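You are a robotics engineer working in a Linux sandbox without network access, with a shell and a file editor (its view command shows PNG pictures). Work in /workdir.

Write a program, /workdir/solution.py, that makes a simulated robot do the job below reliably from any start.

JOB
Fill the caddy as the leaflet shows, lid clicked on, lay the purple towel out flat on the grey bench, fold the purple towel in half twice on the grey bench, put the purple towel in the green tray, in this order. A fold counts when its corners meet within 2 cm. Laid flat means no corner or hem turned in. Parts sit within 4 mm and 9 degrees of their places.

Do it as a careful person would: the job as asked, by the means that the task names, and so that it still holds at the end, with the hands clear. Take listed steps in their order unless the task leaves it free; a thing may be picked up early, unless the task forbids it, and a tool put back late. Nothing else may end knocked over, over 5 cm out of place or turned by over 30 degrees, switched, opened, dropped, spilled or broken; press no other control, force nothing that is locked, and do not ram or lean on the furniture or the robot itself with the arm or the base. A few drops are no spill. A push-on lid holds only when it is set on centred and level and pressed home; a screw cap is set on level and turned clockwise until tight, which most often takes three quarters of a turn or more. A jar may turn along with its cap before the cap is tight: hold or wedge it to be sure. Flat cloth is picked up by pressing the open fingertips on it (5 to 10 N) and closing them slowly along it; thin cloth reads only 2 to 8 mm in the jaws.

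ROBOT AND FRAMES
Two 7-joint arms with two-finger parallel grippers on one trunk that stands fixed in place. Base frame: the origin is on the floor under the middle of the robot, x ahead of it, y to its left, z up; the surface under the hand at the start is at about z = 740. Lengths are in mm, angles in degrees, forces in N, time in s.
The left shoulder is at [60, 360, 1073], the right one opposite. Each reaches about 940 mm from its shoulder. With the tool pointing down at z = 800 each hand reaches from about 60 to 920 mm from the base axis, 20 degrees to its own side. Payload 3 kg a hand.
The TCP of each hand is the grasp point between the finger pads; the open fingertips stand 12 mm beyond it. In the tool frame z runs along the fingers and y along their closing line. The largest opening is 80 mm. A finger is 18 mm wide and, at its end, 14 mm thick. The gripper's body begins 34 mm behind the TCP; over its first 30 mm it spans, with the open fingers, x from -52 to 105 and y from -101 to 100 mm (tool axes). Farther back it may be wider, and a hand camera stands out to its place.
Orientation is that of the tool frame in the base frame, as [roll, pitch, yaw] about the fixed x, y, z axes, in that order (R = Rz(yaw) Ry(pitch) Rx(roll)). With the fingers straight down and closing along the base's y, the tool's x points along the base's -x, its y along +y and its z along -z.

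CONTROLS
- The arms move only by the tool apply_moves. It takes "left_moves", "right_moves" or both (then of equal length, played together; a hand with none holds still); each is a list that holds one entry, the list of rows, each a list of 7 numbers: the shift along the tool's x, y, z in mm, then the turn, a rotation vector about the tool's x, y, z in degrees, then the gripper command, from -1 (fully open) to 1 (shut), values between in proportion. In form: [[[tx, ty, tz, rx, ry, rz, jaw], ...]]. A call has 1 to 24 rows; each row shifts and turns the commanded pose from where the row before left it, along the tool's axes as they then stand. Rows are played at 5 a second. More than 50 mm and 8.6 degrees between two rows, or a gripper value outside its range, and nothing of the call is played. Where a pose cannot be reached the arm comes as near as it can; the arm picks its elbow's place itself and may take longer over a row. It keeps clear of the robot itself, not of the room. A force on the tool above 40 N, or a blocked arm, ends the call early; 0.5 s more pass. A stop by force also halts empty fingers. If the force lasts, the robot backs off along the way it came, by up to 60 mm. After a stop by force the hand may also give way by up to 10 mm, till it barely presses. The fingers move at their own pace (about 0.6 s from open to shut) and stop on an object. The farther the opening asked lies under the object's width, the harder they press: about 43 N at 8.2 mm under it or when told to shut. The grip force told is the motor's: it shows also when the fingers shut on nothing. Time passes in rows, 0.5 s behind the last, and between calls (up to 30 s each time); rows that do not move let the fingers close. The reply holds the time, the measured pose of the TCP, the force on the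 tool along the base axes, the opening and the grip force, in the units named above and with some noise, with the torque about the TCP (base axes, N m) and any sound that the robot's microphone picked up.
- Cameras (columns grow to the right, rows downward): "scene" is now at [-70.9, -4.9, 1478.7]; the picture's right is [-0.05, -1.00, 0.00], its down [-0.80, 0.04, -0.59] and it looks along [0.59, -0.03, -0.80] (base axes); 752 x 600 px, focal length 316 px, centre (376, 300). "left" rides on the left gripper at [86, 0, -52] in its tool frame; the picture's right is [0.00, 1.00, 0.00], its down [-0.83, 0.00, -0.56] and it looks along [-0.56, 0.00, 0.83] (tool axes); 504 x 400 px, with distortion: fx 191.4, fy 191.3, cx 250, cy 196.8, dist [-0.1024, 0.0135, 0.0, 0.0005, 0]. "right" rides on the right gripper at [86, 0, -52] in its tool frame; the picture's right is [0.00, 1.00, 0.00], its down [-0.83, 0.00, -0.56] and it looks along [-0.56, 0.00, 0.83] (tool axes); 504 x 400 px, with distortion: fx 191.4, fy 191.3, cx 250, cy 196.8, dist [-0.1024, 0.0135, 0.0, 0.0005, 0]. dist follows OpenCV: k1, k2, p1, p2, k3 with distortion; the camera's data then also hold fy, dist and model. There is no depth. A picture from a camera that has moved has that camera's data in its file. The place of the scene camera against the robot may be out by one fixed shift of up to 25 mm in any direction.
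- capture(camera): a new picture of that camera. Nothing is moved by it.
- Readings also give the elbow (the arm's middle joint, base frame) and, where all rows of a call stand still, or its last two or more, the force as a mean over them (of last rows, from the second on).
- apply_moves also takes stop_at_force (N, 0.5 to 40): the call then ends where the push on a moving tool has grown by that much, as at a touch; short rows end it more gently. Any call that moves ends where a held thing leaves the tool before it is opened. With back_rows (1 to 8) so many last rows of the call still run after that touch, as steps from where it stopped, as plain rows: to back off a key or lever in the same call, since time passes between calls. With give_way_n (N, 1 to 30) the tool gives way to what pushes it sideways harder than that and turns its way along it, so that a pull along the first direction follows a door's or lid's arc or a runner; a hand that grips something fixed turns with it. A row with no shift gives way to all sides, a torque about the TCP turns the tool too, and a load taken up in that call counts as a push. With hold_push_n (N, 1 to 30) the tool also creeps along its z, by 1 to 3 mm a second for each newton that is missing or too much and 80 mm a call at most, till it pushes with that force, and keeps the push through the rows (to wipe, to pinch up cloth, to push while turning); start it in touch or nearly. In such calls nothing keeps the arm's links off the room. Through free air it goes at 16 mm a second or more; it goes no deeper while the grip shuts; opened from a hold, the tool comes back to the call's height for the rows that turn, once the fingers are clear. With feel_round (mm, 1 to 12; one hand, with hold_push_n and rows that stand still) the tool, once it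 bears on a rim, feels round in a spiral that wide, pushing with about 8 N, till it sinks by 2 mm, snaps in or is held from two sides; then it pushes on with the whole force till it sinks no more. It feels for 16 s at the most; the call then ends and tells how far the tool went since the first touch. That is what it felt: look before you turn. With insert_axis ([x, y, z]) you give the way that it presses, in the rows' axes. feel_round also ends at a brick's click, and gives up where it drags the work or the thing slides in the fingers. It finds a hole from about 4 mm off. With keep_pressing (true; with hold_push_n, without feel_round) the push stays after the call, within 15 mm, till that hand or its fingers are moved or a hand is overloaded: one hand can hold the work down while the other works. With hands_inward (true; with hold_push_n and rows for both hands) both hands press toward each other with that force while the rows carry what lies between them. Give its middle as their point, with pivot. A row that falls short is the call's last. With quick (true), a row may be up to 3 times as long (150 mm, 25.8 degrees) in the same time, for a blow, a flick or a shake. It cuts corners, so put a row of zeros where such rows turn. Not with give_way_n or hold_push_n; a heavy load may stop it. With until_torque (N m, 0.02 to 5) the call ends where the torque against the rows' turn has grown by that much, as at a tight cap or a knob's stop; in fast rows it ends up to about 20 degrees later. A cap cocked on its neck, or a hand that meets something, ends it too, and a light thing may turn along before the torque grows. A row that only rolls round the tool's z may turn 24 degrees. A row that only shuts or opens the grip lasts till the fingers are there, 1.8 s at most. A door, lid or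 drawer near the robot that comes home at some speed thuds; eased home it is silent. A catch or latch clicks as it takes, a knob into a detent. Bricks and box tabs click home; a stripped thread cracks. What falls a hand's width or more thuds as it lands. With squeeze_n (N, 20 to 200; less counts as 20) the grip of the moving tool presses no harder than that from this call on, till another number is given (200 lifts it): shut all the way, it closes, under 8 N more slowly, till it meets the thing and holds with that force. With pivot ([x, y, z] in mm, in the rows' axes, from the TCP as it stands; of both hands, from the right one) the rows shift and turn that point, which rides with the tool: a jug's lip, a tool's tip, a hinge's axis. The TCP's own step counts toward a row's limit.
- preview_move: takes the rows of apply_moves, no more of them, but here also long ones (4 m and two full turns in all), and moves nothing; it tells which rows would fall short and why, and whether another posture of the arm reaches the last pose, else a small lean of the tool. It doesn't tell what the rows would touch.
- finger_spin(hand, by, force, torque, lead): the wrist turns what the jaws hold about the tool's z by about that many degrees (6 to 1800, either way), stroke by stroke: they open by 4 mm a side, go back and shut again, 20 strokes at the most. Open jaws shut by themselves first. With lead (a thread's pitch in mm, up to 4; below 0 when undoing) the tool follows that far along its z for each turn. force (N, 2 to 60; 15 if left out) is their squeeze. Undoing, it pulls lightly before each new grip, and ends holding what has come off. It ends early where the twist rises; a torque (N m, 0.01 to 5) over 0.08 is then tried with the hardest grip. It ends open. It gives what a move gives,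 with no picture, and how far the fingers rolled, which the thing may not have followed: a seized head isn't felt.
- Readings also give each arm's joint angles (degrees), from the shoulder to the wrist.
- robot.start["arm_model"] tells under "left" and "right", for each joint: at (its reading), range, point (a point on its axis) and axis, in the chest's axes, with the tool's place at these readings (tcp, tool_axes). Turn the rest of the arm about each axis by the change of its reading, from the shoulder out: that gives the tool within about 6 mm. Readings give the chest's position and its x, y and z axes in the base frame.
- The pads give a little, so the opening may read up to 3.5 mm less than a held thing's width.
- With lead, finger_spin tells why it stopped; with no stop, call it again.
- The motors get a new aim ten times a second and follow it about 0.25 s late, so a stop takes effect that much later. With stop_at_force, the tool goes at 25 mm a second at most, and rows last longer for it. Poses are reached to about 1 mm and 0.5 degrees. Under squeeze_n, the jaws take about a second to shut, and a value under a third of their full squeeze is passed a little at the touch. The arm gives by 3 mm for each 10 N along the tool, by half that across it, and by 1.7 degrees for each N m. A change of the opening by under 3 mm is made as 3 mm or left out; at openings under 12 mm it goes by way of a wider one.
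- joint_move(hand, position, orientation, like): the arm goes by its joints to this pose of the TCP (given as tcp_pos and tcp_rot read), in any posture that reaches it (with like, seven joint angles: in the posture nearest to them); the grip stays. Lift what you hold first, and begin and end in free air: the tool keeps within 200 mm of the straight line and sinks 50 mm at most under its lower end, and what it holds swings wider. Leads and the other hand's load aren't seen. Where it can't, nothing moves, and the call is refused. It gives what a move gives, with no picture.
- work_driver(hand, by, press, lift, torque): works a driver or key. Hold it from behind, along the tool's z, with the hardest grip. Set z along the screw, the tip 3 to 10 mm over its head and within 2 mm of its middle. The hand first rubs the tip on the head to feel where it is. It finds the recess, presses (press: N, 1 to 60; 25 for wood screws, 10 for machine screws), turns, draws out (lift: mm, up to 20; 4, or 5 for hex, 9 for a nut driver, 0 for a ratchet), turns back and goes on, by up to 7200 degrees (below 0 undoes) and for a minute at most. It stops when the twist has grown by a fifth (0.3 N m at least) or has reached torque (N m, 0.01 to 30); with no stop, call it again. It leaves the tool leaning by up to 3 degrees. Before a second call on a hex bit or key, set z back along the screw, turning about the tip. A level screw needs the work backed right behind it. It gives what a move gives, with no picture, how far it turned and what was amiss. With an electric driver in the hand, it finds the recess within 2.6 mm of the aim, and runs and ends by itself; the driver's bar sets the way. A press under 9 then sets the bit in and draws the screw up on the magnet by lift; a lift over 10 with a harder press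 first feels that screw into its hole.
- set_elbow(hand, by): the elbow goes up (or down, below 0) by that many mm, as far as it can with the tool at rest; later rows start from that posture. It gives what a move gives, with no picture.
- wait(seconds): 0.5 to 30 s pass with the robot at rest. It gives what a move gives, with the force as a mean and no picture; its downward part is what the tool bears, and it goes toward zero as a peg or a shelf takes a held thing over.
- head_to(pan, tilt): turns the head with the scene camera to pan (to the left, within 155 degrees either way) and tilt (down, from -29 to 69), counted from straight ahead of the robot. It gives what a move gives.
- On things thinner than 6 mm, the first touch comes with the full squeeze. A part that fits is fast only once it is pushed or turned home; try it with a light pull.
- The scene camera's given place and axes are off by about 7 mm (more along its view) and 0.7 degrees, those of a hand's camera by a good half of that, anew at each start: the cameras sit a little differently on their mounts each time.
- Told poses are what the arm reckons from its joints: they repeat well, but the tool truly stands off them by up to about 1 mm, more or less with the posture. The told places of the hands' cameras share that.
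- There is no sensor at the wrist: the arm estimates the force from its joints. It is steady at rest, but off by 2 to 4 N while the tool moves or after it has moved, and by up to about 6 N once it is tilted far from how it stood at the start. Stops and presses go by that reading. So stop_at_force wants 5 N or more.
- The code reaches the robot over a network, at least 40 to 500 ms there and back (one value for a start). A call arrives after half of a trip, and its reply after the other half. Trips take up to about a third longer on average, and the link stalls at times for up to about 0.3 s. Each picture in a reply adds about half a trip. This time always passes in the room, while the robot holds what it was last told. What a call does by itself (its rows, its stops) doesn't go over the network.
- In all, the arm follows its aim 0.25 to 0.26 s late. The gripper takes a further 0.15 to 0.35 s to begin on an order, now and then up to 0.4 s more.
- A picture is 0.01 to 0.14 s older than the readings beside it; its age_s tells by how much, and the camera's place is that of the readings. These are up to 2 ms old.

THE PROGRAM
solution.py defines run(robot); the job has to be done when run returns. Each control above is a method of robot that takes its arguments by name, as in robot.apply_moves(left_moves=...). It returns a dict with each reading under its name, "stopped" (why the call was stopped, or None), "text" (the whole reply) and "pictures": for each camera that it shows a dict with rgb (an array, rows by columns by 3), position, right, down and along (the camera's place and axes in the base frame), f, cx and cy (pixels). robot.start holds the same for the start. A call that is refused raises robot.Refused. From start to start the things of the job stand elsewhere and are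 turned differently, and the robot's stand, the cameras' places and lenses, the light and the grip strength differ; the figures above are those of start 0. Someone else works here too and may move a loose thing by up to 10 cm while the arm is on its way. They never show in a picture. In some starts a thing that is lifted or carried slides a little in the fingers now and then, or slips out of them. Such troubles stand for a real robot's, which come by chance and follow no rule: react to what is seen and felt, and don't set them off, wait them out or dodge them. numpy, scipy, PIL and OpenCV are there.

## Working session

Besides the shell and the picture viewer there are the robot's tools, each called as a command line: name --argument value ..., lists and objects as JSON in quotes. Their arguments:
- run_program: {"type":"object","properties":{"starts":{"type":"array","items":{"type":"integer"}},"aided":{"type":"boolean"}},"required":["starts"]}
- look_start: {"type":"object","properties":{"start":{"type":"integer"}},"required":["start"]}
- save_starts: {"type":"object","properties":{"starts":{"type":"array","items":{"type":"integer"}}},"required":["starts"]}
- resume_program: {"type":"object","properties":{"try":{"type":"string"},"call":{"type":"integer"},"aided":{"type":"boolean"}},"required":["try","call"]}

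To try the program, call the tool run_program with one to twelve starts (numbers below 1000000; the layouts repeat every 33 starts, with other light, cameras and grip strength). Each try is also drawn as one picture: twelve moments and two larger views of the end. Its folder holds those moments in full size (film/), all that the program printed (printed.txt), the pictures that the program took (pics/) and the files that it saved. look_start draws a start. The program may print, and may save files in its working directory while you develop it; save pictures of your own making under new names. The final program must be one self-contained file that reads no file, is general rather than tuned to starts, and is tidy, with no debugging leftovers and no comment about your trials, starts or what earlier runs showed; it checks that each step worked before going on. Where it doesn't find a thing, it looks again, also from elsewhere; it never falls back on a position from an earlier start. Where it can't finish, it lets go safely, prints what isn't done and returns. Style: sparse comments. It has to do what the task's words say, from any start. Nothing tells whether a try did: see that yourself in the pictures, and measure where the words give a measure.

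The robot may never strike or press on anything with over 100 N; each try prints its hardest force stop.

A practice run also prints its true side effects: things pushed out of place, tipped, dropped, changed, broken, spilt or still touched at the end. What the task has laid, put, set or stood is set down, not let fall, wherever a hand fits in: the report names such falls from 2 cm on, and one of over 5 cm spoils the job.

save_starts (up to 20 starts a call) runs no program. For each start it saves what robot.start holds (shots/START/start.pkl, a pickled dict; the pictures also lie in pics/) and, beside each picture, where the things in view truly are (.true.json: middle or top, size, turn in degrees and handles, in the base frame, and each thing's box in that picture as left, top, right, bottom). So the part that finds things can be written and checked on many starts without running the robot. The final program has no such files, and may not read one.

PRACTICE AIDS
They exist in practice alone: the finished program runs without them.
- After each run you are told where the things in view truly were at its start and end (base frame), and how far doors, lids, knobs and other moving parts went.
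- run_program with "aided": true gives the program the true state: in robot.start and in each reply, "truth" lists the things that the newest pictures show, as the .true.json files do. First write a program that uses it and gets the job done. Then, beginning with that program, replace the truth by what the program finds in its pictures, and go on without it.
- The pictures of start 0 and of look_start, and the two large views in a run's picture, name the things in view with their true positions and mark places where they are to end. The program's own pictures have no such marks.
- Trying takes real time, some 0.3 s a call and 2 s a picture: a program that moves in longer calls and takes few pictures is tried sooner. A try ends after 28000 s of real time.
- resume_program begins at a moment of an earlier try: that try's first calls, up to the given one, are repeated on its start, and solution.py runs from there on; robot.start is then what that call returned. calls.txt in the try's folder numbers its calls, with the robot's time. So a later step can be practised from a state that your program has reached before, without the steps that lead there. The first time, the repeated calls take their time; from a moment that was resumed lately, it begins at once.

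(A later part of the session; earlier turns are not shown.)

```bash
cd /workdir; cat src/50_parts.py; sed -n 1,260p src/60_filling.py
```

```text
# ---------------------------------------------------------------- the caddy and its parts

CADDY_HEIGHT = 28.0
ANY_WAY = tuple(range(0, 360, 15))
STANDING, LOOSE, IN_SOCKET = (6, 6, 0.3, 0.2, 0.2, 6), (6, 6, 5, 6, 6, 6), (1.5, 1.5, 0.3, 3, 3, 2)


class Part(Thing):
    """Once a part is in place its frame lies like the caddy's, but for one of its turns.

    grip is the height that the fingertips go down to; a grasp is a yaw, a shift along the part and a width."""

    def __init__(self, name, pieces, pocket, depth, grip, grasps, turns=ANY_WAY, period=None, socket=None):
        super().__init__(name, pieces)
        self.depth, self.grip, self.grasps, self.turns, self.period, self.socket = depth, grip, grasps, turns, period, socket
        self.seat = vec(pocket, CADDY_HEIGHT - depth)
        self.pin = socket is not None

    def upright(self):
        return [yawed(angle) for angle in range(0, self.period or 1, 10)]

    def toppled(self):
        droop = 5.5 if self.name == "brush" else 0
        step = 4 if self.height > 100 else 12
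        return [yawed(angle) @ turn([0, 90 - droop, 0]) for angle in range(0, 360, step)]


def all_round(width):
    return [(yaw, 0, width) for yaw in ANY_WAY]


def make_caddy():
    def pocket(x, y, *half):
        return Piece((cuboid(*half, CADDY_HEIGHT) if half[1:] else ring(half[0], CADDY_HEIGHT)) + [x, y, 0])

    return Thing("caddy", [Piece(cuboid(50, 105, 0, CADDY_HEIGHT), "wood"), pocket(-20, 72, 22), pocket(-20, 12, 13.5, 13.5), pocket(-20, -60, 13, 36),
                           pocket(28, 78, 3, 10.5), pocket(28, 30, 4), pocket(28, -16, 5.5), pocket(28, -72, 13)])


def make_parts():
    """In the leaflet's order."""
    jar = [Piece(lathe((1, 19.5), (3, 20), (27, 20)), "white"), Piece(lathe((27, 18.6), (34.5, 18.6)), "white"), Piece(ring(16.2, 35), "cream")]
    lid = [Piece(lathe((0, 21), (11, 21), (12.3, 20.3)), "leaf"), Piece(ring(16, 12.5), "white")]
    bottle = [Piece(cuboid(12.5, 12.5, 1, 35.5), "amber"), Piece(lathe((40, 8), (66, 7.5)), "white")]
    stick = [Piece(lathe((0, 1.2), (8, 2.5), (105, 2.5), (110, 1)), "wood")]
    file = [Piece(np.vstack([cuboid(2, 9, 0, 106), cuboid(1.5, 5.5, 110.5)]), "red")]
    brush = [Piece(lathe((1, 10.8), (42, 11)), "maroon"), Piece(lathe((42, 11), (63, 17), (73, 15.4)), "pink")]
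    pen = [Piece(lathe((0, 2.8), (35, 4), (85, 3.9)), "blue"), Piece(lathe((85, 3.3), (100, 1.3))), Piece(lathe((100, 0.7), (111, 0.7)))]
    block_grasps = [(yaw, shift, 24) for yaw in (90, 270) for shift in (0, -18, 18)] + [(0, 0, 70), (180, 0, 70)]
    return [
        Part("jar", jar, (-20, 72), 12, 15, all_round(40)),
        Part("lid", lid, (-20, 72), -17, 2, all_round(42)),
        Part("block", [Piece(cuboid(11.8, 34.8, 0.3, 24), "mint")], (-20, -60), 12, 15.5, block_grasps, (0, 180), 180),
        Part("bottle", bottle, (-20, 12), 12, 46, all_round(15), (0,), 90),
        Part("stick", stick, (28, 30), 24, 72, all_round(5), socket=0),
        Part("file", file, (28, 78), 24, 72, [(0, 0, 18), (180, 0, 18)], (0, 180), 180, socket=38),
        Part("brush", brush, (28, -72), 12, 54, all_round(33)),
        Part("pen", pen, (28, -16), 24, 70, all_round(8), socket=-39),
    ]


class Grasp:
    def __init__(self, part, yaw, shift, width, pitch, higher):
        sag = TIP * abs(np.cos(np.radians(pitch))) + 9 * abs(np.sin(np.radians(pitch)))
        self.tool = Pose([0, shift, part.grip + higher + sag], down(yaw, pitch))
        self.width, self.opening = width, min(80.0, width + 11)
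        self.cost = 0.15 * abs(pitch) + 0.1 * abs(shift) + 0.2 * higher + 18 * (width > 60)
        self.shut = 0.76 * width if part.name == "block" else 0.0

    def holds(self, hand):
        if self.shut:
            return hand.grip > 2.5
        return max(2.0, self.width - 5) < hand.gap < self.width + 2


FOUND, EASY = 0.38, 60


class Filling:
    """Puts the parts into the caddy with the right hand."""

    def __init__(self, rig, room):
        self.hand, self.room = rig.right, room
        self.caddy, self.holder = make_caddy(), Thing("holder", [Piece(cuboid(15, 54, 0, 22), "white")])
        self.parts = {part.name: part for part in make_parts()}
        self.inside, self.views, self.closest, self.lost_at, self.cleared = {}, [], [], {}, set()
        self.label_known = self.clicked = False

    def look(self, point, turns=()):
        """A picture from this point, by one of the given turns of the tool or else by one that is easy to reach."""
        bearing = heading(point[:2] - self.hand.chain.shoulder[:2])
        turns = [*turns, *(down(bearing + yaw, pitch) for yaw in (0, 45, -45, 90) for pitch in (20, 35, 5))]
        self.views.append(self.room.look_from(self.hand, [eye_at(point, R) for R in turns]))
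        return self.views[-1]

    # -------- the work place

    def survey(self):
        room = self.room
        room.things["unseen"] = [Prism(cuboid(300, 800, 870) + [550, 0, 0])]
        room.floors["board"] = Prism(cuboid(300, 300, BENCH + 8) + [500, -350, 0])
        self.find_caddy([vec(380, y, 1060) for y in (-310, -200, -400, -50)])
        board = self.caddy.pose * Pose([-105, 0, 0])
        room.wall = board.p[1] - 290
        room.floors["board"] = Prism(board(cuboid(165, 120, 0)))
        behind = Pose(vec(self.caddy.pose.p[:2], 0))
        room.things["behind"] = [Prism(behind(cuboid(150, 600, 810) + [235, 300, 0]))]
        room.things["behind"] += [Prism(behind(cuboid(100, 400, top) + [x + 100, 380, 0])) for x, top in ((110, 880), (135, 950), (160, 1010))]
        self.look(board([-100, 20, 270]), [down(0, 15)])
        self.place_parts(board, self.views[-2:])
        room.forget("unseen")
        self.calibrate()
        self.place_parts(self.caddy.pose * Pose([-105, 0, 0]), self.views[-6:-4])

    def find_caddy(self, stations):
        for station in stations:
            view = self.look(station, [down(0, 10)])
            self.room.floors.pop("caddy", None)
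            pose, score = self.caddy.search([view], self.room, [yawed(angle) for angle in range(-90, 90, 6)], (9, 9, 0.3, 0.2, 0.2, 6))
            if score > 0.5:
                return self.set_caddy(pose)
        raise Trouble("the caddy is not to be seen")

    def refind_caddy(self):
        self.find_caddy([self.flat_caddy()([-130, y, 280]) for y in (0, 100)])
        self.track_caddy(self.room.look_from(self.hand, [self.flat_caddy() * Pose([0, 0, 150], down(0, 20))]))

    def set_caddy(self, pose):
        self.caddy.pose = pose
        self.room.floors["caddy"] = Prism(pose(self.caddy.points))
        self.room.seen["caddy"] = [(self.caddy.pieces[0], pose)]
        for name, local in self.inside.items():
            self.room.note(self.parts[name], pose * local)

    def flat_caddy(self):
        return Pose(vec(self.caddy.pose.p[:2], self.room.floors["board"].top), yawed(heading(self.caddy.pose.R[:, 0])))

    def track_caddy(self, view, screens=()):
        screens = [*self.room.screens("caddy"), *screens]
        pose, score = fit(self.caddy.pieces, self.flat_caddy(), [view], (3, 3, 0.5, 0.2, 0.2, 2), screens, reaches=(5, 2.5, 1.2, 1))
        if score > 0.6:
            self.set_caddy(pose)
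        return score > 0.6

    def calibrate(self):
        """Works out how the camera sits on the hand from four views of the caddy."""
        for _ in range(2):
            stations = [Pose([x, y, 142], down(yaw, pitch)) for x, y, yaw, pitch in ((0, -20, -70, 0), (32, 0, 0, 0), (0, 20, 80, 0), (0, 0, 0, 20))]
            views = [self.room.look_from(self.hand, [self.flat_caddy() * pose, self.flat_caddy() * stations[3]]) for pose in stations]
            self.views += views
            for pieces, reaches in ((self.caddy.pieces[:1], (9, 6, 4)), (self.caddy.pieces, (2.5, 1.5, 1))):
                self.caddy.pose, score = fit(pieces, self.flat_caddy(), views, (9, 9, 0.2, 0.1, 0.1, 3), self.room.screens("caddy"), None, reaches, True)
            if score > 0.8:
                return self.set_caddy(self.caddy.pose)
            self.hand.mount = np.zeros(6)
            self.find_caddy([self.caddy.pose([-150, y, 300]) for y in (0, 100)])
        raise Trouble("the caddy cannot be measured")

    def place_parts(self, board, views):
        """A first idea of where the holder and all the parts stand."""
        room, pins = self.room, [part for part in self.parts.values() if part.pin]
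        room.note(self.holder, board * Pose([-136, -60, 0]))
        for _ in range(2):
            for part in pins:
                room.note(part, self.holder.pose * Pose([0, part.socket, 2]))
            room.note(self.holder, fit(self.holder.pieces, self.holder.pose, views, (2, 2, 0.1, 0.1, 0.1, 0.5), room.screens("holder"), reaches=(3, 1.5))[0])
        self.review(views, 1.0)

    def review(self, views, doubt=0.35):
        """Seeks out the loose parts that these views do not show where they were."""
        room = self.room
        for part in (self.parts[name] for name in ("block", "brush", "bottle", "lid", "jar") if name not in self.inside):
            old = fit(part.pieces, part.pose, views, STANDING, room.screens(part.name))[1] if part.name in room.seen else 0
            if old < doubt:
                pose, score = part.search(views, room, part.upright(), STANDING)
                if score > (0.3 if doubt == 1 else max(0.45, old + 0.25)):
                    self.label_known &= part.name != "bottle"
                    room.note(part, pose)

    def overlook(self):
        view = self.look(self.flat_caddy()([-190, 10, 260]), [down(0, 20)])
        if not self.track_caddy(view):
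            self.refind_caddy()
        self.review([view])

    # -------- finding a part

    def measure(self, part, views):
        """The pose that suits these views, near where the part is thought to be, and how well it does."""
        screens, pose = self.room.screens(part.name), part.pose
        if part.pin and pose.tilt < 30:
            return fit(part.pieces, pose, views, IN_SOCKET, screens, Pose(pose([0, 0, 22])), (9, 5, 2.5, 1.2, 1))
        anchor = Pose(pose(part.middle))
        seeds = [pose * Pose([0, 0, 0], yawed(angle)) for angle in ((0, -20, 20) if part.period == 90 and pose.tilt < 30 else (0,))]
        if pose.tilt > 60 and part.pin:
            seeds.append(pose * Pose([0, 0, part.height], turn([180, 0, 0])))
        firm = max((fit(part.pieces, seed, views, STANDING, screens, anchor) for seed in seeds), key=lambda one: one[1])
        loose = fit(part.pieces, firm[0], views, LOOSE, screens, anchor, (9, 6, 3, 1.5, 1))
        return loose if loose[1] > firm[1] + (0.14 if len(views) == 1 else 0.06) else firm

    def close_look(self, part):
        """Measures a part from above, and from the side too where that is needed."""
        pose, views = part.pose, []
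        in_caddy, top = self.room.floors["caddy"].aside(pose.p[None])[0] < 0, pose(part.points)[:, 2].max()
        if part.pin and pose.tilt < 30:
            stations = [(vec(pose.p[:2] + [-65 if in_caddy else 65, y], pose.p[2] + 195), down(0, 10 if in_caddy else 36)) for y in (35, -35)]
        else:
            middle = pose(part.middle)[:2]
            stations = [(vec(middle, top + 105), down(self.hand.yaw, 12)), (vec(middle + [-70 if middle[0] > 400 else 60, 25], top + 100), down(0, 15))]
        for point, R in stations:
            views.append(self.look(point, [R]))
            if in_caddy:
                self.track_caddy(views[-1])
            pose, score = self.measure(part, views)
            if score < 0.15 or score > 0.5 and not in_caddy and pose.tilt < (8 if part.pin else 1):
                break
        if score > FOUND:
            self.closest = views
            self.room.note(part, pose)
        return score > FOUND

    def candidates(self, part, views):
        """Poses in which a part may have come to rest, the likeliest first."""
        room, found = self.room, []
        seats = [self.caddy.pose * Pose(part.seat)] * (part.name != "lid" or "jar" in self.inside)
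        for seat in seats + ([self.holder.pose * Pose([0, part.socket, 2])] if part.pin else []):
            part.pose = seat
            found.append(self.measure(part, views))
        if not part.pin:
            found.append(part.search(views, room, part.upright(), STANDING))
        found = [(pose, score + 0.08) for pose, score in found]
        if part.name not in ("block", "lid"):
            found.append(part.search(views, room, part.toppled(), LOOSE))
        return [pose for pose, score in sorted(found, key=lambda one: -one[1]) if score > 0.33]

    def find(self, part):
        """Looks closely at a part, and all round for it if it is not where it was."""
        room = self.room
        if part.name in room.seen and self.close_look(part):
            return
        self.inside.pop(part.name, None)
        room.forget(part.name)
        self.label_known &= part.name != "bottle"
        stations = [self.flat_caddy()([x, y, 270]) for x, y in ((-170, -40), (-110, 80), (-10, 0), (-200, 120), (-110, 270), (-130, -110))]
        if part.name in self.lost_at:
            place = self.lost_at.pop(part.name)
            stations = [vec(place + step, BENCH + 230) for step in ([-45, 45], [25, -15])] + stations
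        room.things["unseen"] = [Prism(cuboid(300, 800, BENCH + 36 + part.height) + [550, 0, 0])]
        try:
            before = self.look(stations[0], [down(0, 20)])
            for station in stations[1:]:
                views = [before, self.look(station, [down(0, 20)])]
                before = views[1]
                for pose in self.candidates(part, views):
                    room.note(part, pose)
                    if self.close_look(part):
                        return
                    room.forget(part.name)
        finally:
            room.forget("unseen")
        raise Trouble(f"the {part.name} is not to be seen")

    def find_label(self, bottle):
        """Turns the bottle's frame so that the face with the label is the one at -x."""
        label, glass = (np.c_[np.full(21, -12.5), lattice((-7.5, 7.5), heights, step=2.5)] for heights in ((22.5, 27.5), (12, 17)))
        screens, plain = self.room.screens(), set()
        views = [view for view in self.views[-12:] if norm(view.camera().p - bottle.pose.p) < 220]
        for corner in (45, 225, 135, 315, 0, 180, None):
            for view in views:
                pose, score = fit(bottle.pieces, bottle.pose, [view], (1, 1, 0.1, 0.1, 0.1, 1), self.room.screens("bottle"), reaches=(2,))
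                for angle in range(0, 360, 90):
                    points = (pose * Pose([0, 0, 0], yawed(angle)))(np.vstack([label, glass]))
                    pixels = view.pixels(points)
                    upper, lower = np.median(view.sample(view.sat, pixels.reshape(2, -1, 2)), axis=1)
                    if score > 0.33 and lower > 0.5 and area(pixels[hull_order(pixels[:21])]) > 25 and view.shows(points, screens).all():
                        plain |= {angle} if upper > 0.85 * lower else set(range(0, 360, 90)) - {angle} if upper < 0.6 * lower else set()
            if len(plain) == 3:
                self.room.note(bottle, bottle.pose * Pose([0, 0, 0], yawed(540 - sum(plain))))
                self.label_known = True
                return
            if corner is not None:
                plain = plain if len(plain) < 4 else set()
                away = heading(bottle.pose.R[:, 0]) + corner
                views = [self.look(bottle.pose([0, 0, 140]) + vec(105 * toward(away), 0), [down(away + 180, pitch) for pitch in (-10, 10)])]
        raise Trouble("the bottle's label is not to be seen")

    def targets(self, part):
        """The poses in which a part is rightly in the caddy, in the caddy's frame."""
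        seat = part.seat if part.name != "lid" else self.inside["jar"].p + [0, 0, 29]
        return [Pose(seat, yawed(angle)) for angle in part.turns]

    def in_place(self, part):
        local = self.caddy.pose.inv() * part.pose
        point = [0, 0, part.depth] if part.pin else part.middle
        miss = local(point) - self.targets(part)[0](point)
        askew = abs(wrap(heading(local.R[:, 0]), 360 / len(part.turns))) if part.period else 0
        proven = {"lid": self.clicked, "bottle": self.label_known, "stick": local.tilt < 4.5}.get(part.name, True)
        return proven and norm(miss[:2]) < 3.5 and abs(miss[2]) < 3 and max(local.tilt, askew) < 7

    # -------- moving a part

    def strain(self, pose, grasp, but):
        clear = self.room.clearance(pose(gripper_points(grasp.opening)), but)
        facing = wrap(heading(np.cross(pose.R[:, 1], UP)) - 45) + 45
        return np.inf if clear < 1.5 else 15 - min(clear, 15) + 30 * (clear < 3) + 0.02 * abs(facing)

    def awkwardness(self, pose):
        twist = self.room.posture_for(self.hand, [pose.shifted(60 * UP), pose])[1]
        return 0 if twist < TAME else 4 + twist / 9

    def grasps(self, part):
        lying = part.pose.tilt > 45
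        pitches = (45, 60, 75, 90, -45) if lying else (0, 12, 22, 32, 42, 52, -15, -30)
        for pitch, (yaw, shift, width), higher in itertools.product(pitches, part.grasps, (0, 10, 20) if part.pin and not lying else (0,)):
            grasp = Grasp(part, yaw, shift, width, pitch, higher)
            if lying:
                pick = part.pose * grasp.tool
                if abs(pick.R[2, 1]) > 0.12 or pick.R[2, 2] > -0.6:
                    continue
                fingers = pick(gripper_points(grasp.opening))
                grasp.tool = part.pose.inv() * pick.shifted(UP * max(0, (self.room.level(fingers) + 1.2 - fingers[:, 2]).max()))
            yield grasp

    def plan(self, part, goals):
        """The easiest grasp with which the part can be picked up and brought to one of the goals: its cost, itself, and that goal."""
        but, best, tries = [part.name, "jar" if part.name == "lid" else ""], (np.inf, None, None), 0
        picks = [(grasp.cost + self.strain(part.pose * grasp.tool, grasp, [part.name]), grasp) for grasp in self.grasps(part)]
        for cost, grasp in sorted(picks, key=lambda one: one[0]):
            if cost >= best[0] - 2 or tries > 12:
                break
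            pick = part.pose * grasp.tool
            cost += self.awkwardness(pick)
            if cost < best[0]:
```

```bash
cd /workdir; sed -n 261,500p src/60_filling.py; cat dev/hooks.py dev/th.py dev/f2.py dev/guard.py; cat sum.py r.sh
```

```text
                tries += best[1] is not None
                costs = [cost + self.strain(goal * grasp.tool, grasp, but) + 0.02 * norm(pick.offset_to(goal * grasp.tool)[3:]) for goal in goals]
                for i in np.argsort(costs)[:4]:
                    if costs[i] < best[0]:
                        best = min(best, (costs[i] + self.awkwardness(goals[i] * grasp.tool), grasp, goals[i]), key=lambda plan: plan[0])
        return best

    def free_places(self, part, shunned=()):
        if part.pin:
            return [self.holder.pose * Pose([0, part.socket, 2], yawed(angle)) for angle in part.turns]
        board = self.room.floors["board"]
        places = lattice(*zip(board.hull.min(0), board.hull.max(0)), step=12)
        prisms = self.room.obstacles([part.name]) + [self.room.floors["caddy"]]
        spaces = [prism.aside(places) for prism in prisms] + [np.linalg.norm(places - other.pose.p[:2], axis=1) - 170 for other in shunned]
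        space = np.min(spaces + [-1.6 * board.aside(places)], axis=0)
        return [Pose(vec(places[space.argmax()], board.top), yawed(angle)) for angle in ANY_WAY]

    def still_there(self, part, view):
        pose, score = self.measure(part, [*self.closest, view])
        there = score > 0.3 and self.measure(part, [view])[1] > 0.2 and norm(pose(part.middle) - part.pose(part.middle)) < 4
        if there and (part.pin or part.pose.tilt > 1):
            self.room.note(part, pose)
        return there

    def pick_up(self, part, grasp):
        """Returns the part's pose in the tool's frame, or None if it was not caught."""
        hand, room = self.hand, self.room
        pick = part.pose * grasp.tool
        rise = (part.pose(part.points)[:, 2].max() + 12 - pick(gripper_points(0))[:, 2].min()) * UP
        hand.jaws(grasp.opening)
        room.travel(hand, pick.shifted(rise), [pick], 12, [part.name])
        if not self.still_there(part, hand.look()):
            return None
        pick = part.pose * grasp.tool
        hand.settle(pick.shifted(rise))
        if hand.move(pick, stop_at_force=8)["stopped"] and hand.pose.p[2] > pick.p[2] + 3:
            hand.move(pick.shifted(rise))
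            return None
        hand.settle(pick)
        held = grasp.tool.inv().shifted(hand.pose.inv()(pick.p) * [1, 0, 1])
        hand.jaws(grasp.shut, grasp.shut)
        if not grasp.holds(hand):
            self.let_go(part, grasp)
            return None
        self.inside.pop(part.name, None)
        room.forget(part.name)
        hand.load = held(part.points)
        hand.move(pick.shifted((45 if part.pin else 22) * UP), mm=16)
        return held

    def in_hand(self, part, grasp, held, view):
        """Where the part really is in the fingers, which squash it a little, and how well it was seen."""
        tool, squash = view.tool, [1, min(1.0, (self.hand.gap + 1) / grasp.width), 1]
        pieces = [Piece(held.inv()(held(piece.points) * squash), piece.colour) for piece in part.pieces]
        spread = (1.5, 0.3, 1.5, 0.3, 1.5, 2 if part.name == "bottle" else 0.3)
        pose, score = fit(pieces, tool * held, [view], spread, self.room.screens(), tool, (5, 2.5, 1.2, 1))
        return tool.inv() * pose, score

    def let_go(self, part, grasp):
        hand = self.hand
        hand.load = np.empty((0, 3))
        hand.move((hand.pose.shifted(0.3 * UP), hand.opening), *[(hand.pose.shifted(0.3 * UP), grasp.opening)] * 3)
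        hand.move(hand.aim.shifted((part.height - part.grip + 20) * UP), mm=20)

    def carry(self, part, grasp, put, height):
        """Brings the held part that high over where it is to go, and tells whether it got there."""
        for _ in range(3):
            if not grasp.holds(self.hand):
                raise Slip
            try:
                reply = self.room.travel(self.hand, put.shifted(height * UP), [put], 12, ["jar"] * (part.name == "lid"), 30)
            except Trouble:
                break
            if reply and not reply["stopped"] and grasp.holds(self.hand):
                return True
        return False

    def lower_in(self, put, depth, tries=22):
        """Lowers the held part into a hole. Where it meets the rim, it tries next where the hole most likely is."""
        hand = self.hand
        sideways = unit(put.R[:2, 1])
        steps = lattice((-8, 8), (-4, 4), step=0.4)
        places, odds = steps @ [across(sideways), sideways], (1 + ((steps / [2.2, 1.2]) ** 2).sum(1)) ** -2
        for _ in range(tries):
            trial = put.shifted(vec(places[odds.argmax()], 0))
            hand.move(trial.shifted((depth + 5) * UP))
            hand.settle(trial.shifted((depth + 5) * UP), 0.5)
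            hand.move(trial.shifted(-UP), mm=3, stop_at_force=6)
            miss = hand.pose.p - put.p
            if miss[2] < 4:
                return True
            odds *= 1 - 0.97 * np.exp(-(np.linalg.norm(places - miss[:2], axis=1) / 1.1) ** 3)
            odds[np.linalg.norm(places - (trial.p - put.p)[:2], axis=1) < 0.5] *= 0.3
            hand.move(hand.aim.shifted(4 * UP))
        return False

    def set_down(self, part, grasp, held, goals):
        """Puts the held part at the first of these places that can be reached."""
        for goal in goals:
            put = goal * held.inv()
            if self.carry(part, grasp, put, 28 if part.pin else 12):
                if part.pin and goal.tilt < 30:
                    self.lower_in(put, 20)
                else:
                    self.hand.move(put.shifted(-4 * UP), mm=4, stop_at_force=6)
                self.room.note(part, goal)
                return self.let_go(part, grasp)

    def put_in(self, part, grasp, held, target):
        """Returns whether the part has gone in and is let go."""
        hand, room = self.hand, self.room
        if part.pin:
            seen, score = self.in_hand(part, grasp, held, hand.look())
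            held = seen if score > 0.3 else held
        for _ in range(3):
            if not self.carry(part, grasp, self.caddy.pose * target * held.inv(), 14 if part.name == "lid" else part.depth + (20 if part.pin else 6)):
                return False
            view = hand.look()
            if self.track_caddy(view, [(piece, view.tool * held) for piece in part.pieces if piece.solid]):
                break
            self.refind_caddy()
        else:
            return False
        seen, score = self.in_hand(part, grasp, held, view)
        if score > 0.3 and part.name != "stick" and (part.pin or norm(seen.p - held.p) > 1.5):
            held = seen
        put = self.caddy.pose * target * held.inv()
        if part.name == "lid":
            self.lower_in(put, 9, 1)
            self.press_lid()
        elif not self.lower_in(put, part.depth):
            return False
        if not grasp.holds(hand):
            raise Slip
        if part.name == "stick":
            self.lean(hand.pose * held)
        self.inside[part.name] = target
        room.note(part, self.caddy.pose * target)
        self.let_go(part, grasp)
        return True

    def press_lid(self):
        hand = self.hand
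        way = (hand.aim.R.T @ -UP).tolist()
        self.clicked = "snap" in hand.move(*[hand.aim] * 12, hold_push_n=28, insert_axis=way)["text"]
        if not self.clicked:
            hand.move(hand.pose.shifted(UP))
            self.clicked = "snap" in hand.move(*[hand.aim] * 4, hold_push_n=28, feel_round=4, insert_axis=way)["text"]

    def lean(self, stick):
        """Rests the stick lightly against the side of its wide hole, so that it cannot fall over to the far side."""
        hand = self.hand
        sideways = hand.pose.R[:, 1]
        rim = Pose(stick([0, 0, 24]))
        leant = rim * Pose(2.3 * sideways, turn(1.3 * np.cross(UP, sideways))) * rim.inv() * hand.pose
        hand.move(hand.pose.shifted(2.5 * UP), leant.shifted(2.5 * UP), leant, leant)

    def transfer(self, part, grasp, goal, for_good):
        origin = part.pose
        try:
            held = self.pick_up(part, grasp)
            if held is not None and not (for_good and self.put_in(part, grasp, held, self.caddy.pose.inv() * goal)):
                places = [] if not for_good else sorted(self.free_places(part), key=lambda place: self.strain(place * held.inv(), grasp, [part.name]))
                self.set_down(part, grasp, held, (places[:3] or [goal]) + [origin])
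        except Slip:
            self.lost_at[part.name] = self.hand.pose.p[:2]
        finally:
            if len(self.hand.load):
                if grasp.holds(self.hand):
                    self.hand.move(self.hand.aim.at_height(BENCH + 10), mm=5, stop_at_force=6)
                self.let_go(part, grasp)

    def make_room(self, part):
        """Takes the nearest loose thing away from a part that is hemmed in. A pin can only go into the caddy."""
        distances = {other: norm(other.pose.p - part.pose.p) for other in self.parts.values()
                     if other is not part and other.name in self.room.seen and other.name not in self.inside and other not in self.cleared}
        other = min(distances, key=distances.get, default=None)
        if other is None or distances[other] > 170:
            return False
        self.cleared.add(other)
        if other.pin:
            self.install(other)
        else:
            self.find(other)
            cost, grasp, goal = self.plan(other, self.free_places(other, [part]))
            if cost < EASY:
                self.transfer(other, grasp, goal, False)
        return True

    def install(self, part):
        """Takes the part to its pocket if that can be done in one go, else first to a place where it is easier to grasp."""
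        if part.name == "lid" and "jar" not in self.inside:
            raise Trouble("the jar is not in the caddy")
        self.overlook()
        detour = 12
        for tries_left in range(8, -1, -1):
            self.find(part)
            if part.name == "bottle" and part.pose.tilt < 30 and not self.label_known:
                self.find_label(part)
            if self.in_place(part):
                self.inside[part.name] = self.caddy.pose.inv() * part.pose
                return
            direct = aside = np.inf, None, None
            if part.name != "bottle" or self.label_known:
                direct = self.plan(part, [self.caddy.pose * target for target in self.targets(part)])
            if direct[0] > 40:
                aside = self.plan(part, self.free_places(part))
            for_good = direct[0] <= aside[0] + detour
            cost, grasp, goal = direct if for_good else aside
            if tries_left and not (cost > EASY and self.make_room(part)):
                if grasp is None:
                    raise Trouble(f"there is no room to grasp the {part.name}")
                self.transfer(part, grasp, goal, for_good)
                detour += 0 if for_good else 80
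        raise Trouble(f"the {part.name} does not sit in its place")

    def disturbed(self):
        """The parts that no longer show where they were put."""
        views = [self.look(self.caddy.pose([x, y, 215]), [down(0, 15)]) for x, y in ((-75, -35), (-75, 35))]
        self.track_caddy(views[-1])
        placed = [self.parts[name] for name in self.inside if name != "jar" or "lid" not in self.inside]
        return [part for part in placed if fit(part.pieces, part.pose, views, IN_SOCKET, self.room.screens(part.name), reaches=(2, 1))[1] < 0.3]

    def run(self):
        self.survey()
        waiting, troubles = list(self.parts.values()), {}
        for _ in range(3):
            for part in waiting[:]:
                try:
                    self.install(part)
                    waiting.remove(part)
                except Trouble as trouble:
                    troubles[part.name] = str(trouble)
            waiting += [part for part in self.disturbed() if part not in waiting]
            if not waiting:
                return
        raise Trouble(", ".join(troubles.get(part.name, f"the {part.name} may be out of place") for part in waiting))
NAMES = dict(jar='hand cream jar', lid='cream jar lid', block='sanding block', bottle='nail oil bottle', file='nail file', stick='cuticle stick', brush='dusting brush', pen='dotting pen')
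np.set_printoptions(precision=1, suppress=True, linewidth=200)
def last_truth(name):
    for t in LOG[-1][2].get('truth', []):
        if t['name'] == name and 'centre' in t: return t
def ypr(R): return '%d/%d' % (heading(np.cross(R[:, 1], UP)), np.degrees(np.arctan2(R[2, 0], -R[2, 2])))
def hook(cls, name, after=None):
    f = getattr(cls, name)
    def g(self, *a, **k):
        old = TAG[0]; p = next((x for x in a if isinstance(x, Thing)), None)
        TAG[0] = ((p.name + ' ') if p else '') + name
        try:
            r = f(self, *a, **k)
            if after: after(self, r, *a)
            return r
        except Trouble as e:
            print('>> TROUBLE', TAG[0], e); raise
        except Slip:
            if name == 'carry': print('>> NOTE slip', TAG[0], self.hand.pose.p, self.hand.gap)
            raise
        finally: TAG[0] = old
    setattr(cls, name, g)
def _close(self, r, part):
    t = last_truth(NAMES[part.name]); c = last_truth('wooden caddy'); s = ''
    if t and part.pose is not None:
        s = 'err %s tilt %.1f/%s' % (part.pose(part.middle) - t['centre'], part.pose.tilt, t['tilt'])
        if part.period: s += ' yaw %.1f' % wrap(heading(part.pose.R[:, 0]) - t['yaw'] - 90, 360 if part.name == 'bottle' and self.label_known else part.period)
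        if c: s += ' true miss %s' % (np.array(t['centre']) - c['centre'] - part.seat - part.middle + [0, 0, 14])
    print('>> CLOSE', part.name, r, '%.2f' % SCORE[0], s)
SCORE = [0]
_measure = Filling.measure
def measure(self, part, views):
    r = _measure(self, part, views); SCORE[0] = r[1]
    if 'still' in TAG[0]: print('   measure', len(views), '%.2f' % r[1], r[0](part.middle) - part.pose(part.middle), 'tilt %.1f' % r[0].tilt)
    return r
Filling.measure = measure
hook(Filling, 'close_look', _close)
hook(Filling, 'calibrate', lambda s, r: print('>> MOUNT', s.hand.mount, s.caddy.pose.p))
hook(Filling, 'plan', lambda s, r, p, g: print('>> PLAN', p.name, '%.0f' % r[0], r[1] and (ypr((p.pose * r[1].tool).R), ypr((r[2] * r[1].tool).R), r[1].width, r[1].tool.p)))
hook(Filling, 'in_hand', lambda s, r, p, g, held, v: print('>> INHAND', p.name, '%.2f' % r[1], 'foot', r[0].p - held.p, 'turn', turn_of(r[0].R @ held.R.T)))
hook(Filling, 'still_there', lambda s, r, *a: r or print('>> NOT THERE'))
hook(Filling, 'pick_up', lambda s, r, p, g: r is None and print('>> MISSED', p.name))
for n in ('survey', 'find', 'find_label', 'put_in', 'set_down', 'carry', 'overlook', 'press_lid', 'lean', 'let_go', 'install', 'find_caddy'): hook(Filling, n)
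_track = Filling.track_caddy
def track(self, view, screens=()):
    old = self.caddy.pose; r = _track(self, view, screens); print('   caddy', r, old.offset_to(self.caddy.pose)); return r
Filling.track_caddy = track

hook(Filling, 'disturbed', lambda s, r: r and print('>> NOTE disturbed', [p.name for p in r]))
hook(Filling, 'candidates', lambda s, r, p, v: print('>> NOTE candidates', p.name, [(q(p.middle).round().tolist(), round(q.tilt)) for q in r], last_truth(NAMES[p.name]) and (last_truth(NAMES[p.name])['centre'], last_truth(NAMES[p.name])['tilt'])))
_lower = Filling.lower_in
def lower_in(self, *a):
    n = self.hand.rig.n; r = _lower(self, *a)
    if not r or self.hand.rig.n - n > 9: print('>> NOTE lower_in', TAG[0], r, 'calls', self.hand.rig.n - n, (self.hand.pose.p - a[0].p))
    return r
Filling.lower_in = lower_in
_review = Filling.review
def review(self, views, doubt=0.35):
    old = {n: p.pose for n, p in self.parts.items()}; _review(self, views, doubt)
    for n, p in self.parts.items():
        if doubt < 1 and p.pose is not old[n]: print('>> NOTE review', n, old[n] and old[n].p, p.pose.p, last_truth(NAMES[n]) and last_truth(NAMES[n])['centre'])
Filling.review = review
_withdraw = Room.withdraw
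Room.withdraw = lambda s, h: (print('>> NOTE withdraw', TAG[0]), _withdraw(s, h))[1]
def tt(r=None):
    t = truth(r or LOG[-1][2], 'purple towel')
    return (np.array(t['own_corners']), t['lies_open'], t['top_z']) if t else (None, 0, 0)
def thook(name, after=None):
    f = getattr(Folding, name)
    def g(self, *a, **k):
        old = TAG[0]; TAG[0] = (old + ' ' + name).strip()
        try:
            r = f(self, *a, **k)
            if after: after(self, r, *a)
            return r
        except (Slip, Trouble) as e:
            print('>> FAIL', TAG[0], repr(e), [h.gap for h in self.hands]); raise
        finally: TAG[0] = old
    setattr(Folding, name, g)
def ii(a): return str(np.round(a).astype(int).tolist()).replace(' ', '')
def _see(self, r, *a):
    c, lo, top = tt(); s = '%s y%.0f b%.0f a%.2f' % (ii(r.size), r.yaw, r.bluntness(), area(r.edge) / LENGTH / WIDTH)
    if c is not None:
        d = (c[:, :2] - c[1, :2]) @ r.axes
        if lo < 0.35: s += ' | PACK B%s C%s D%s z%s spread %.0f' % (ii(d[2]), ii(d[3]), ii(d[0]), ii(c[[1, 2, 3, 0], 2] - 740), max(norm(p - q) for p in d for q in d))
        elif r.size[0] < 200: s += ' | STRIP right %s left %s z%s' % (ii(d[2]), ii(d[3] - d[0]), ii(c[2:, 2] - 740))
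        elif lo > 0.6: s += ' | FLAT %s near %.0f' % (ii(c - [self.near, self.middle, 740]), self.near)
    print('>> SEE #%d' % self.rig.n, s, lo, top - 740)
thook('see_towel', _see)
def _tray(s, r):
    t = truth(LOG[-1][2], 'green tray'); print('TRAY', r.size, t and (r.centre - t['centre'][:2], round(wrap(r.yaw - t['yaw'], 90), 1)))
thook('see_tray', _tray)
thook('unmoved', lambda s, r, h: r or print('>> MOVED'))
thook('pinch', lambda s, r, g, *a: print('GAPS', TAG[0], [h.gap for h in g]))
for n in ('spread', 'shake_out', 'fold_across', 'fold_along', 'draw_in', 'recover'): thook(n)
_c2 = Rig.call
WALL = [None]
def _live(self, control, **kw):
    r = _c2(self, control, **kw)
    if control != 'capture' and TAG[0]:
        c = tt(r)[0]
        if c is not None: print('     live', ii(c), tt(r)[2])
        if WALL[0]:
            m = self.right.chain.outermost(self.right.joints) - WALL[0].wall
            if m < 12: print('>> WALL #%d' % self.n, round(m))
    return r
Rig.call = _live

_carry = Folding.carry
def carry(self, ways, mm, least=1.3):
    if 'caddy' in self.room.floors:
        for h, w in ways.items():
            m = min(self.room.clearance(p(gripper_points(10)), ['behind']) for p in w)
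            if m < 12: print('>> CLEAR', TAG[0], h.name, round(m))
    try: return _carry(self, ways, mm, least)
    finally:
        e = max(norm(h.pose.offset_to(h.aim)[:3]) for h in ways)
        if e > 5: print('>> SHORT', TAG[0], round(e))
Folding.carry = carry
_frun = Filling.run
def frun(self):
    try: _frun(self)
    finally:
        self.room.look_from(self.hand, [eye_at(self.caddy.pose([-40, 0, 240]), down(0, 20))])
        c = last_truth('wooden caddy'); C = Pose([*c['centre'][:2], 748], yawed(c['yaw'] + 90)); s = []
        for p in self.parts.values():
            t = last_truth(NAMES[p.name])
            s.append('%s %s' % (p.name, t and '%s t%.0f%s' % (ii(C.inv()(t['centre']) - p.seat - p.middle), t['tilt'], ' y%.0f' % wrap(t['yaw'] - c['yaw'], 360 / len(p.turns)) if p.period else '')))
        print('>> END t=%.0f' % self.hand.rig.state['t'], '; '.join(s))
        WALL[0] = self.room
Filling.run = frun
_whole = run
def run(robot):
    Folding.V.update(VARS.get(START, {})); print('>> VAR', VARS.get(START))
    _whole(robot)
_run = run
def run(robot):
    import traceback
    try: _run(robot)
    except Exception:
        print('>> CRASH', ' | '.join(l.strip() for l in traceback.format_exc().split('\n')[-7:] if l.strip() and '~' not in l and '^' not in l))
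    finally: save_log()
import sys,glob,re,collections
for p in sys.argv[1].split(','):
  for d in sorted(glob.glob('/workdir/runs/%s*'%p)):
    L=open(d+'/out.txt').read().split('\n'); print('==',d.split('/')[-1], next((l[7:] for l in L if l.startswith('>> VAR') and 'None' not in l),''))
    n=collections.Counter(l.split()[2] for l in L if l.startswith('>> CLOSE'))
    odd={k:v for k,v in n.items() if v!=2}
    if odd: print('  looks',odd)
    last=''; wall=[]
    for l in L:
        if l.startswith('#'): last=l.split('{')[0].split(' t=')[0]
        if l.startswith('>> WALL'): wall.append(int(l.split()[-1]))
        elif l.startswith('>> CLOSE'):
            if ' False ' in l: print('  ',last.split()[0],l[3:150])
        elif l.startswith('>> SEE'):
            if '|' in l or len(sys.argv)>2: print('  ',re.sub(r'FLAT.*near \d+','FLAT',l[7:]))
        elif re.match(r'>> (END|TROUBLE|NOT THERE|MISSED|FAIL|MOVED|CLEAR|SHORT|CRASH|NOTE)|Not done',l): print('  ',last.split()[0],l[:330].replace('>> ',''))
        elif l.startswith('   !') and not re.search('snap|click|Held push|held push|pushes with',l) and (len(sys.argv)>2 or not re.search('put_in|set_down|press_lid',last) or 'thud' in l or 'left the' in l): print('  ',last,l[3:150])
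        elif 'REFUSED' in l: print('  ',last,l[:120])
    print('   gaps',[l.split('pinch ')[-1] for l in L if l.startswith('GAPS')], 'wall %d'%min(wall) if wall and min(wall)<6 else '')
#!/bin/bash
cd /workdir; date +%T; for d in runs/$1*; do echo "== $d"; grep -hE '>> (RES|NOTE|CRASH|FAIL|TROUBLE|MOVED)|   ! ' $d/out.txt | cut -c4-${2:-260}; done
```

```bash
cd /workdir; ls runs/049_start133; grep -nE '   ! ' -B3 runs/049_start133/out.txt | cut -c1-330 | head -60; cat dev/aid.py
```

```text
calls.txt
film
film.png
log.pkl
out.txt
pics
printed.txt
solution.py
258-#149 fold_across apply  t=331.1  | l p[497.8, 157.3, 767.9] f[-1, -4, 0] gap 4.0 gf 41 q[10, 31, 12, 124, 3, 46, -71] e302 | r p[498.4, -78.2, 767.4] f[0, 3, 2] gap 4.4 gf 30 q[79, 53, -52, 112, 56, 68, 84] e-95 real 890
259-     live [[343,180,743],[349,-97,748],[360,-103,748],[355,170,749]] 767.0
260-#150 fold_across apply  t=333.9  | l p[498.0, 156.9, 768.2] f[0, 1, 1] gap 30.0 gf 0 q[10, 31, 12, 124, 3, 46, -70] e300 | r p[499.1, -77.5, 769.7] f[0, 0, 1] gap 29.6 gf 0 q[79, 52, -52, 113, 56, 68, 84] e-97 real 899
261:   ! the left forearm leant on something, up to 5 N
262-     live [[344,180,743],[351,-97,748],[361,-103,748],[355,170,749]] 771.0
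263-#151 fold_across apply  t=334.5 STOP | l p[498.0, 156.9, 768.2] f[0, 0, 1] gap 30.0 gf 0 q[10, 31, 12, 124, 3, 46, -70] e300 | r p[499.1, -77.5, 769.7] f[0, 0, 1] gap 29.6 gf 0 q[79, 52, -52, 113, 56, 68, 84] e-97 real 901
264:   ! stopped in row 1 (left hand): the arm was blocked (arm near the other arm)


# ---- dev aids
import time, pickle
T0 = time.time()
LOG = []
TAG = ['']
_call = Rig.call
SKIP = ('t:', 'left_', 'right_', 'chest', 'head pan', 'taken', 'hardest', 'stops so')
def _traced(self, control, **kw):
    try:
        r = _call(self, control, **kw)
    except Exception as e:
        print('   REFUSED', control, e, flush=True); raise
    self.n = getattr(self, 'n', 0) + 1
    if control == 'capture':
        LOG.append((TAG[0], kw['camera'], dict(r), {k: v for k, v in self.state.items() if k not in ('pictures', 'arm_model')}))
        return r
    if not VERBOSE[0]: return r
    hs = [h for h in ('left', 'right') if h + '_moves' in kw or kw.get('hand') == h]
    opts = {k: v for k, v in kw.items() if not k.endswith('_moves') and k not in ('hand', 'position', 'orientation', 'like')}
    s = self.state
    print('#%d' % self.n, TAG[0], control[:5], opts or '', 't=%.1f' % s['t'], 'STOP' if r.get('stopped') else '',
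          *['| %s p%s f%s gap %.1f gf %.0f q%s e%d' % (h[0], s[h + '_tcp_pos'], [round(x) for x in s[h + '_wrist_force']], s[h + '_finger_gap'], s[h + '_grasp_force'], [round(x) for x in s[h + '_joint angles']], s[h + '_elbow'][1]) for h in hs], 'real %.0f' % (time.time() - T0), flush=True)
    for l in r['text'].split('\n'):
        if l.strip() and not l.startswith(SKIP) and 'joints allow' not in l: print('   !', l.split('; the commanded')[0][:400], flush=True)
    return r
VERBOSE = [True]
Rig.call = _traced
def tag(t): TAG[0] = t
def truth(r, name):
    for t in r.get('truth', []):
        if t['name'] == name and ('centre' in t or 'box' in t): return t
def save_log(name='log.pkl'): pickle.dump(LOG, open(name, 'wb'))
_init = Rig.__init__
def _resume_init(self, robot):
    if 'left_tcp_pos' not in robot.start or 'arm_model' not in robot.start:
        st = dict(robot.wait(seconds=0.5)); st['arm_model'] = pickle.loads(bytes.fromhex(ARM_MODEL)); robot.start = st
    _init(self, robot)
Rig.__init__ = _resume_init
ARM_MODEL = '80027d71002858040000006c65667471017d7102285802000000617471035d71042847403cb5c28f5c28f647403e1eb851eb851f473fe6b851eb851eb847405560000000000047bfd33333333333334740501147ae147ae147403d70a3d70a3d7165580500000072616e676571055d7106285d71072847c064800000000000474064800000000000655d71082847c058c00000000000474058c00000000000655d71092847c064800000000000474064800000000000655d710a28474018000000000000474065c00000000000655d710b2847c064800000000000474064800000000000655d710c2847c040800000000000474066600000000000655d710d2847c06a20000000000047405dc0000000000065655805000000706f696e74710e5d710f285d71102847404e000000000000474076800000000000470000000000000000655d71112847404e000000000000474076800000000000470000000000000000655d711228474068e33333333333474071bccccccccccd47407114cccccccccd655d71132847407053333333333347406f13333333333347406cfccccccccccd655d7114284740828e666666666647404e8ccccccccccd47406189999999999a655d7115284740828e666666666647404e8ccccccccccd47406189999999999a655d711628474084f4cccccccccd47403199999999999a474040c00000000000656558040000006178697371175d7118285d71192847000000000000000047000000000000000047bff0000000000000655d711a28473fdebedfa43fe5c9473fec10624dd2f1aa470000000000000000655d711b2847bfdc2a9930be0ded473fcedc5d6388659547bfebae147ae147ae655d711c28473fdf58e219652bd4473febe5c91d14e3bd47bf79652bd3c36113655d711d2847bfe91d14e3bcd35b473fdc6a7ef9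db22d1473fdbac710cb295ea655d711e28473fdf79a6b50b0f28473febdcc63f14120647bf56f0068db8bac7655d711f2847bf4d7dbf487fcb92473f6205bc01a36e2f473ff000000000000065655806000000736c6964657371205d7121288989898989898965580300000074637071225d712328474084f5999999999a4740314ccccccccccd47c050a00000000000655809000000746f6f6c5f6178657371245d7125285d71262847bff0000000000000473f33a92a3055326147bf4d7dbf487fcb92655d712728473f33a92a30553261473ff000000000000047bf6205bc01a36e2f655d712828473f4d7dbf487fcb9247bf6205bc01a36e2f47bff00000000000006565755805000000726967687471297d712a2868035d712b2847bfe6b851eb851eb847c03635c28f5c28f6473fc0a3d70a3d70a44740618fae147ae148473faeb851eb851eb847404edeb851eb851f47bfe33333333333336568055d712c285d712d2847c064800000000000474064800000000000655d712e2847c058c00000000000474058c00000000000655d712f2847c064800000000000474064800000000000655d713028474018000000000000474065c00000000000655d71312847c064800000000000474064800000000000655d71322847c040800000000000474066600000000000655d71332847c06a20000000000047405dc000000000006565680e5d7134285d71352847404e00000000000047c076800000000000470000000000000000655d71362847404e00000000000047c076800000000000470000000000000000655d71372847c04dc0000000000047c076680000000000474072480000000000655d713828474030e6666666666647c07674cccccccccd4740743b3333333333655d713928474078a1999999999a47c076b3333333333347406ad00000000000655d713a28474078a1999999999a47c076b3333333333347406ad00000000000655d713b2847407e21999999999a47c076c3333333333347405ad9999999999a656568175d713c285d713d28470000000000000000470000000000000000473ff0000000000000655d713e28473f8999999999999a473fefff2e48e8a71e470000000000000000655d713f2847bfd832ca57a786c2473f73404ea4a8c155473feda027525460aa655d714028473f85182a9930be0e473fefff2e48e8a71e47bf4d7dbf487fcb92655d714128473fec2de00d1b717647bf8374bc6a7ef9db47bfde52bd3c361134655d714228473f85e9e1b089a027473fefff2e48e8a71e470000000000000000655d71432847bf33a92a3055326147000000000000000047bff0000000000000656568205d714428898989898989896568225d71452847407e21999999999a47c076c3333333333347401d99999999999a6568245d7146285d71472847bff0000000000000473f33a92a30553261473f33a92a30553261655d714828473f33a92a30553261473ff0000000000000470000000000000000655d71492847bf33a92a3055326147000000000000000047bff0000000000000656575752e'
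import os, re, builtins
START = int(re.search(r'start(\d+)', os.getcwd()).group(1)) if re.search(r'start(\d+)', os.getcwd()) else 0
_out = open('out.txt', 'w')
def print(*a, flush=True): builtins.print(*a, file=_out, flush=True)
RUN = int(re.search(r'(\d+)_start', os.getcwd()).group(1)) if re.search(r'(\d+)_start', os.getcwd()) else 0
```

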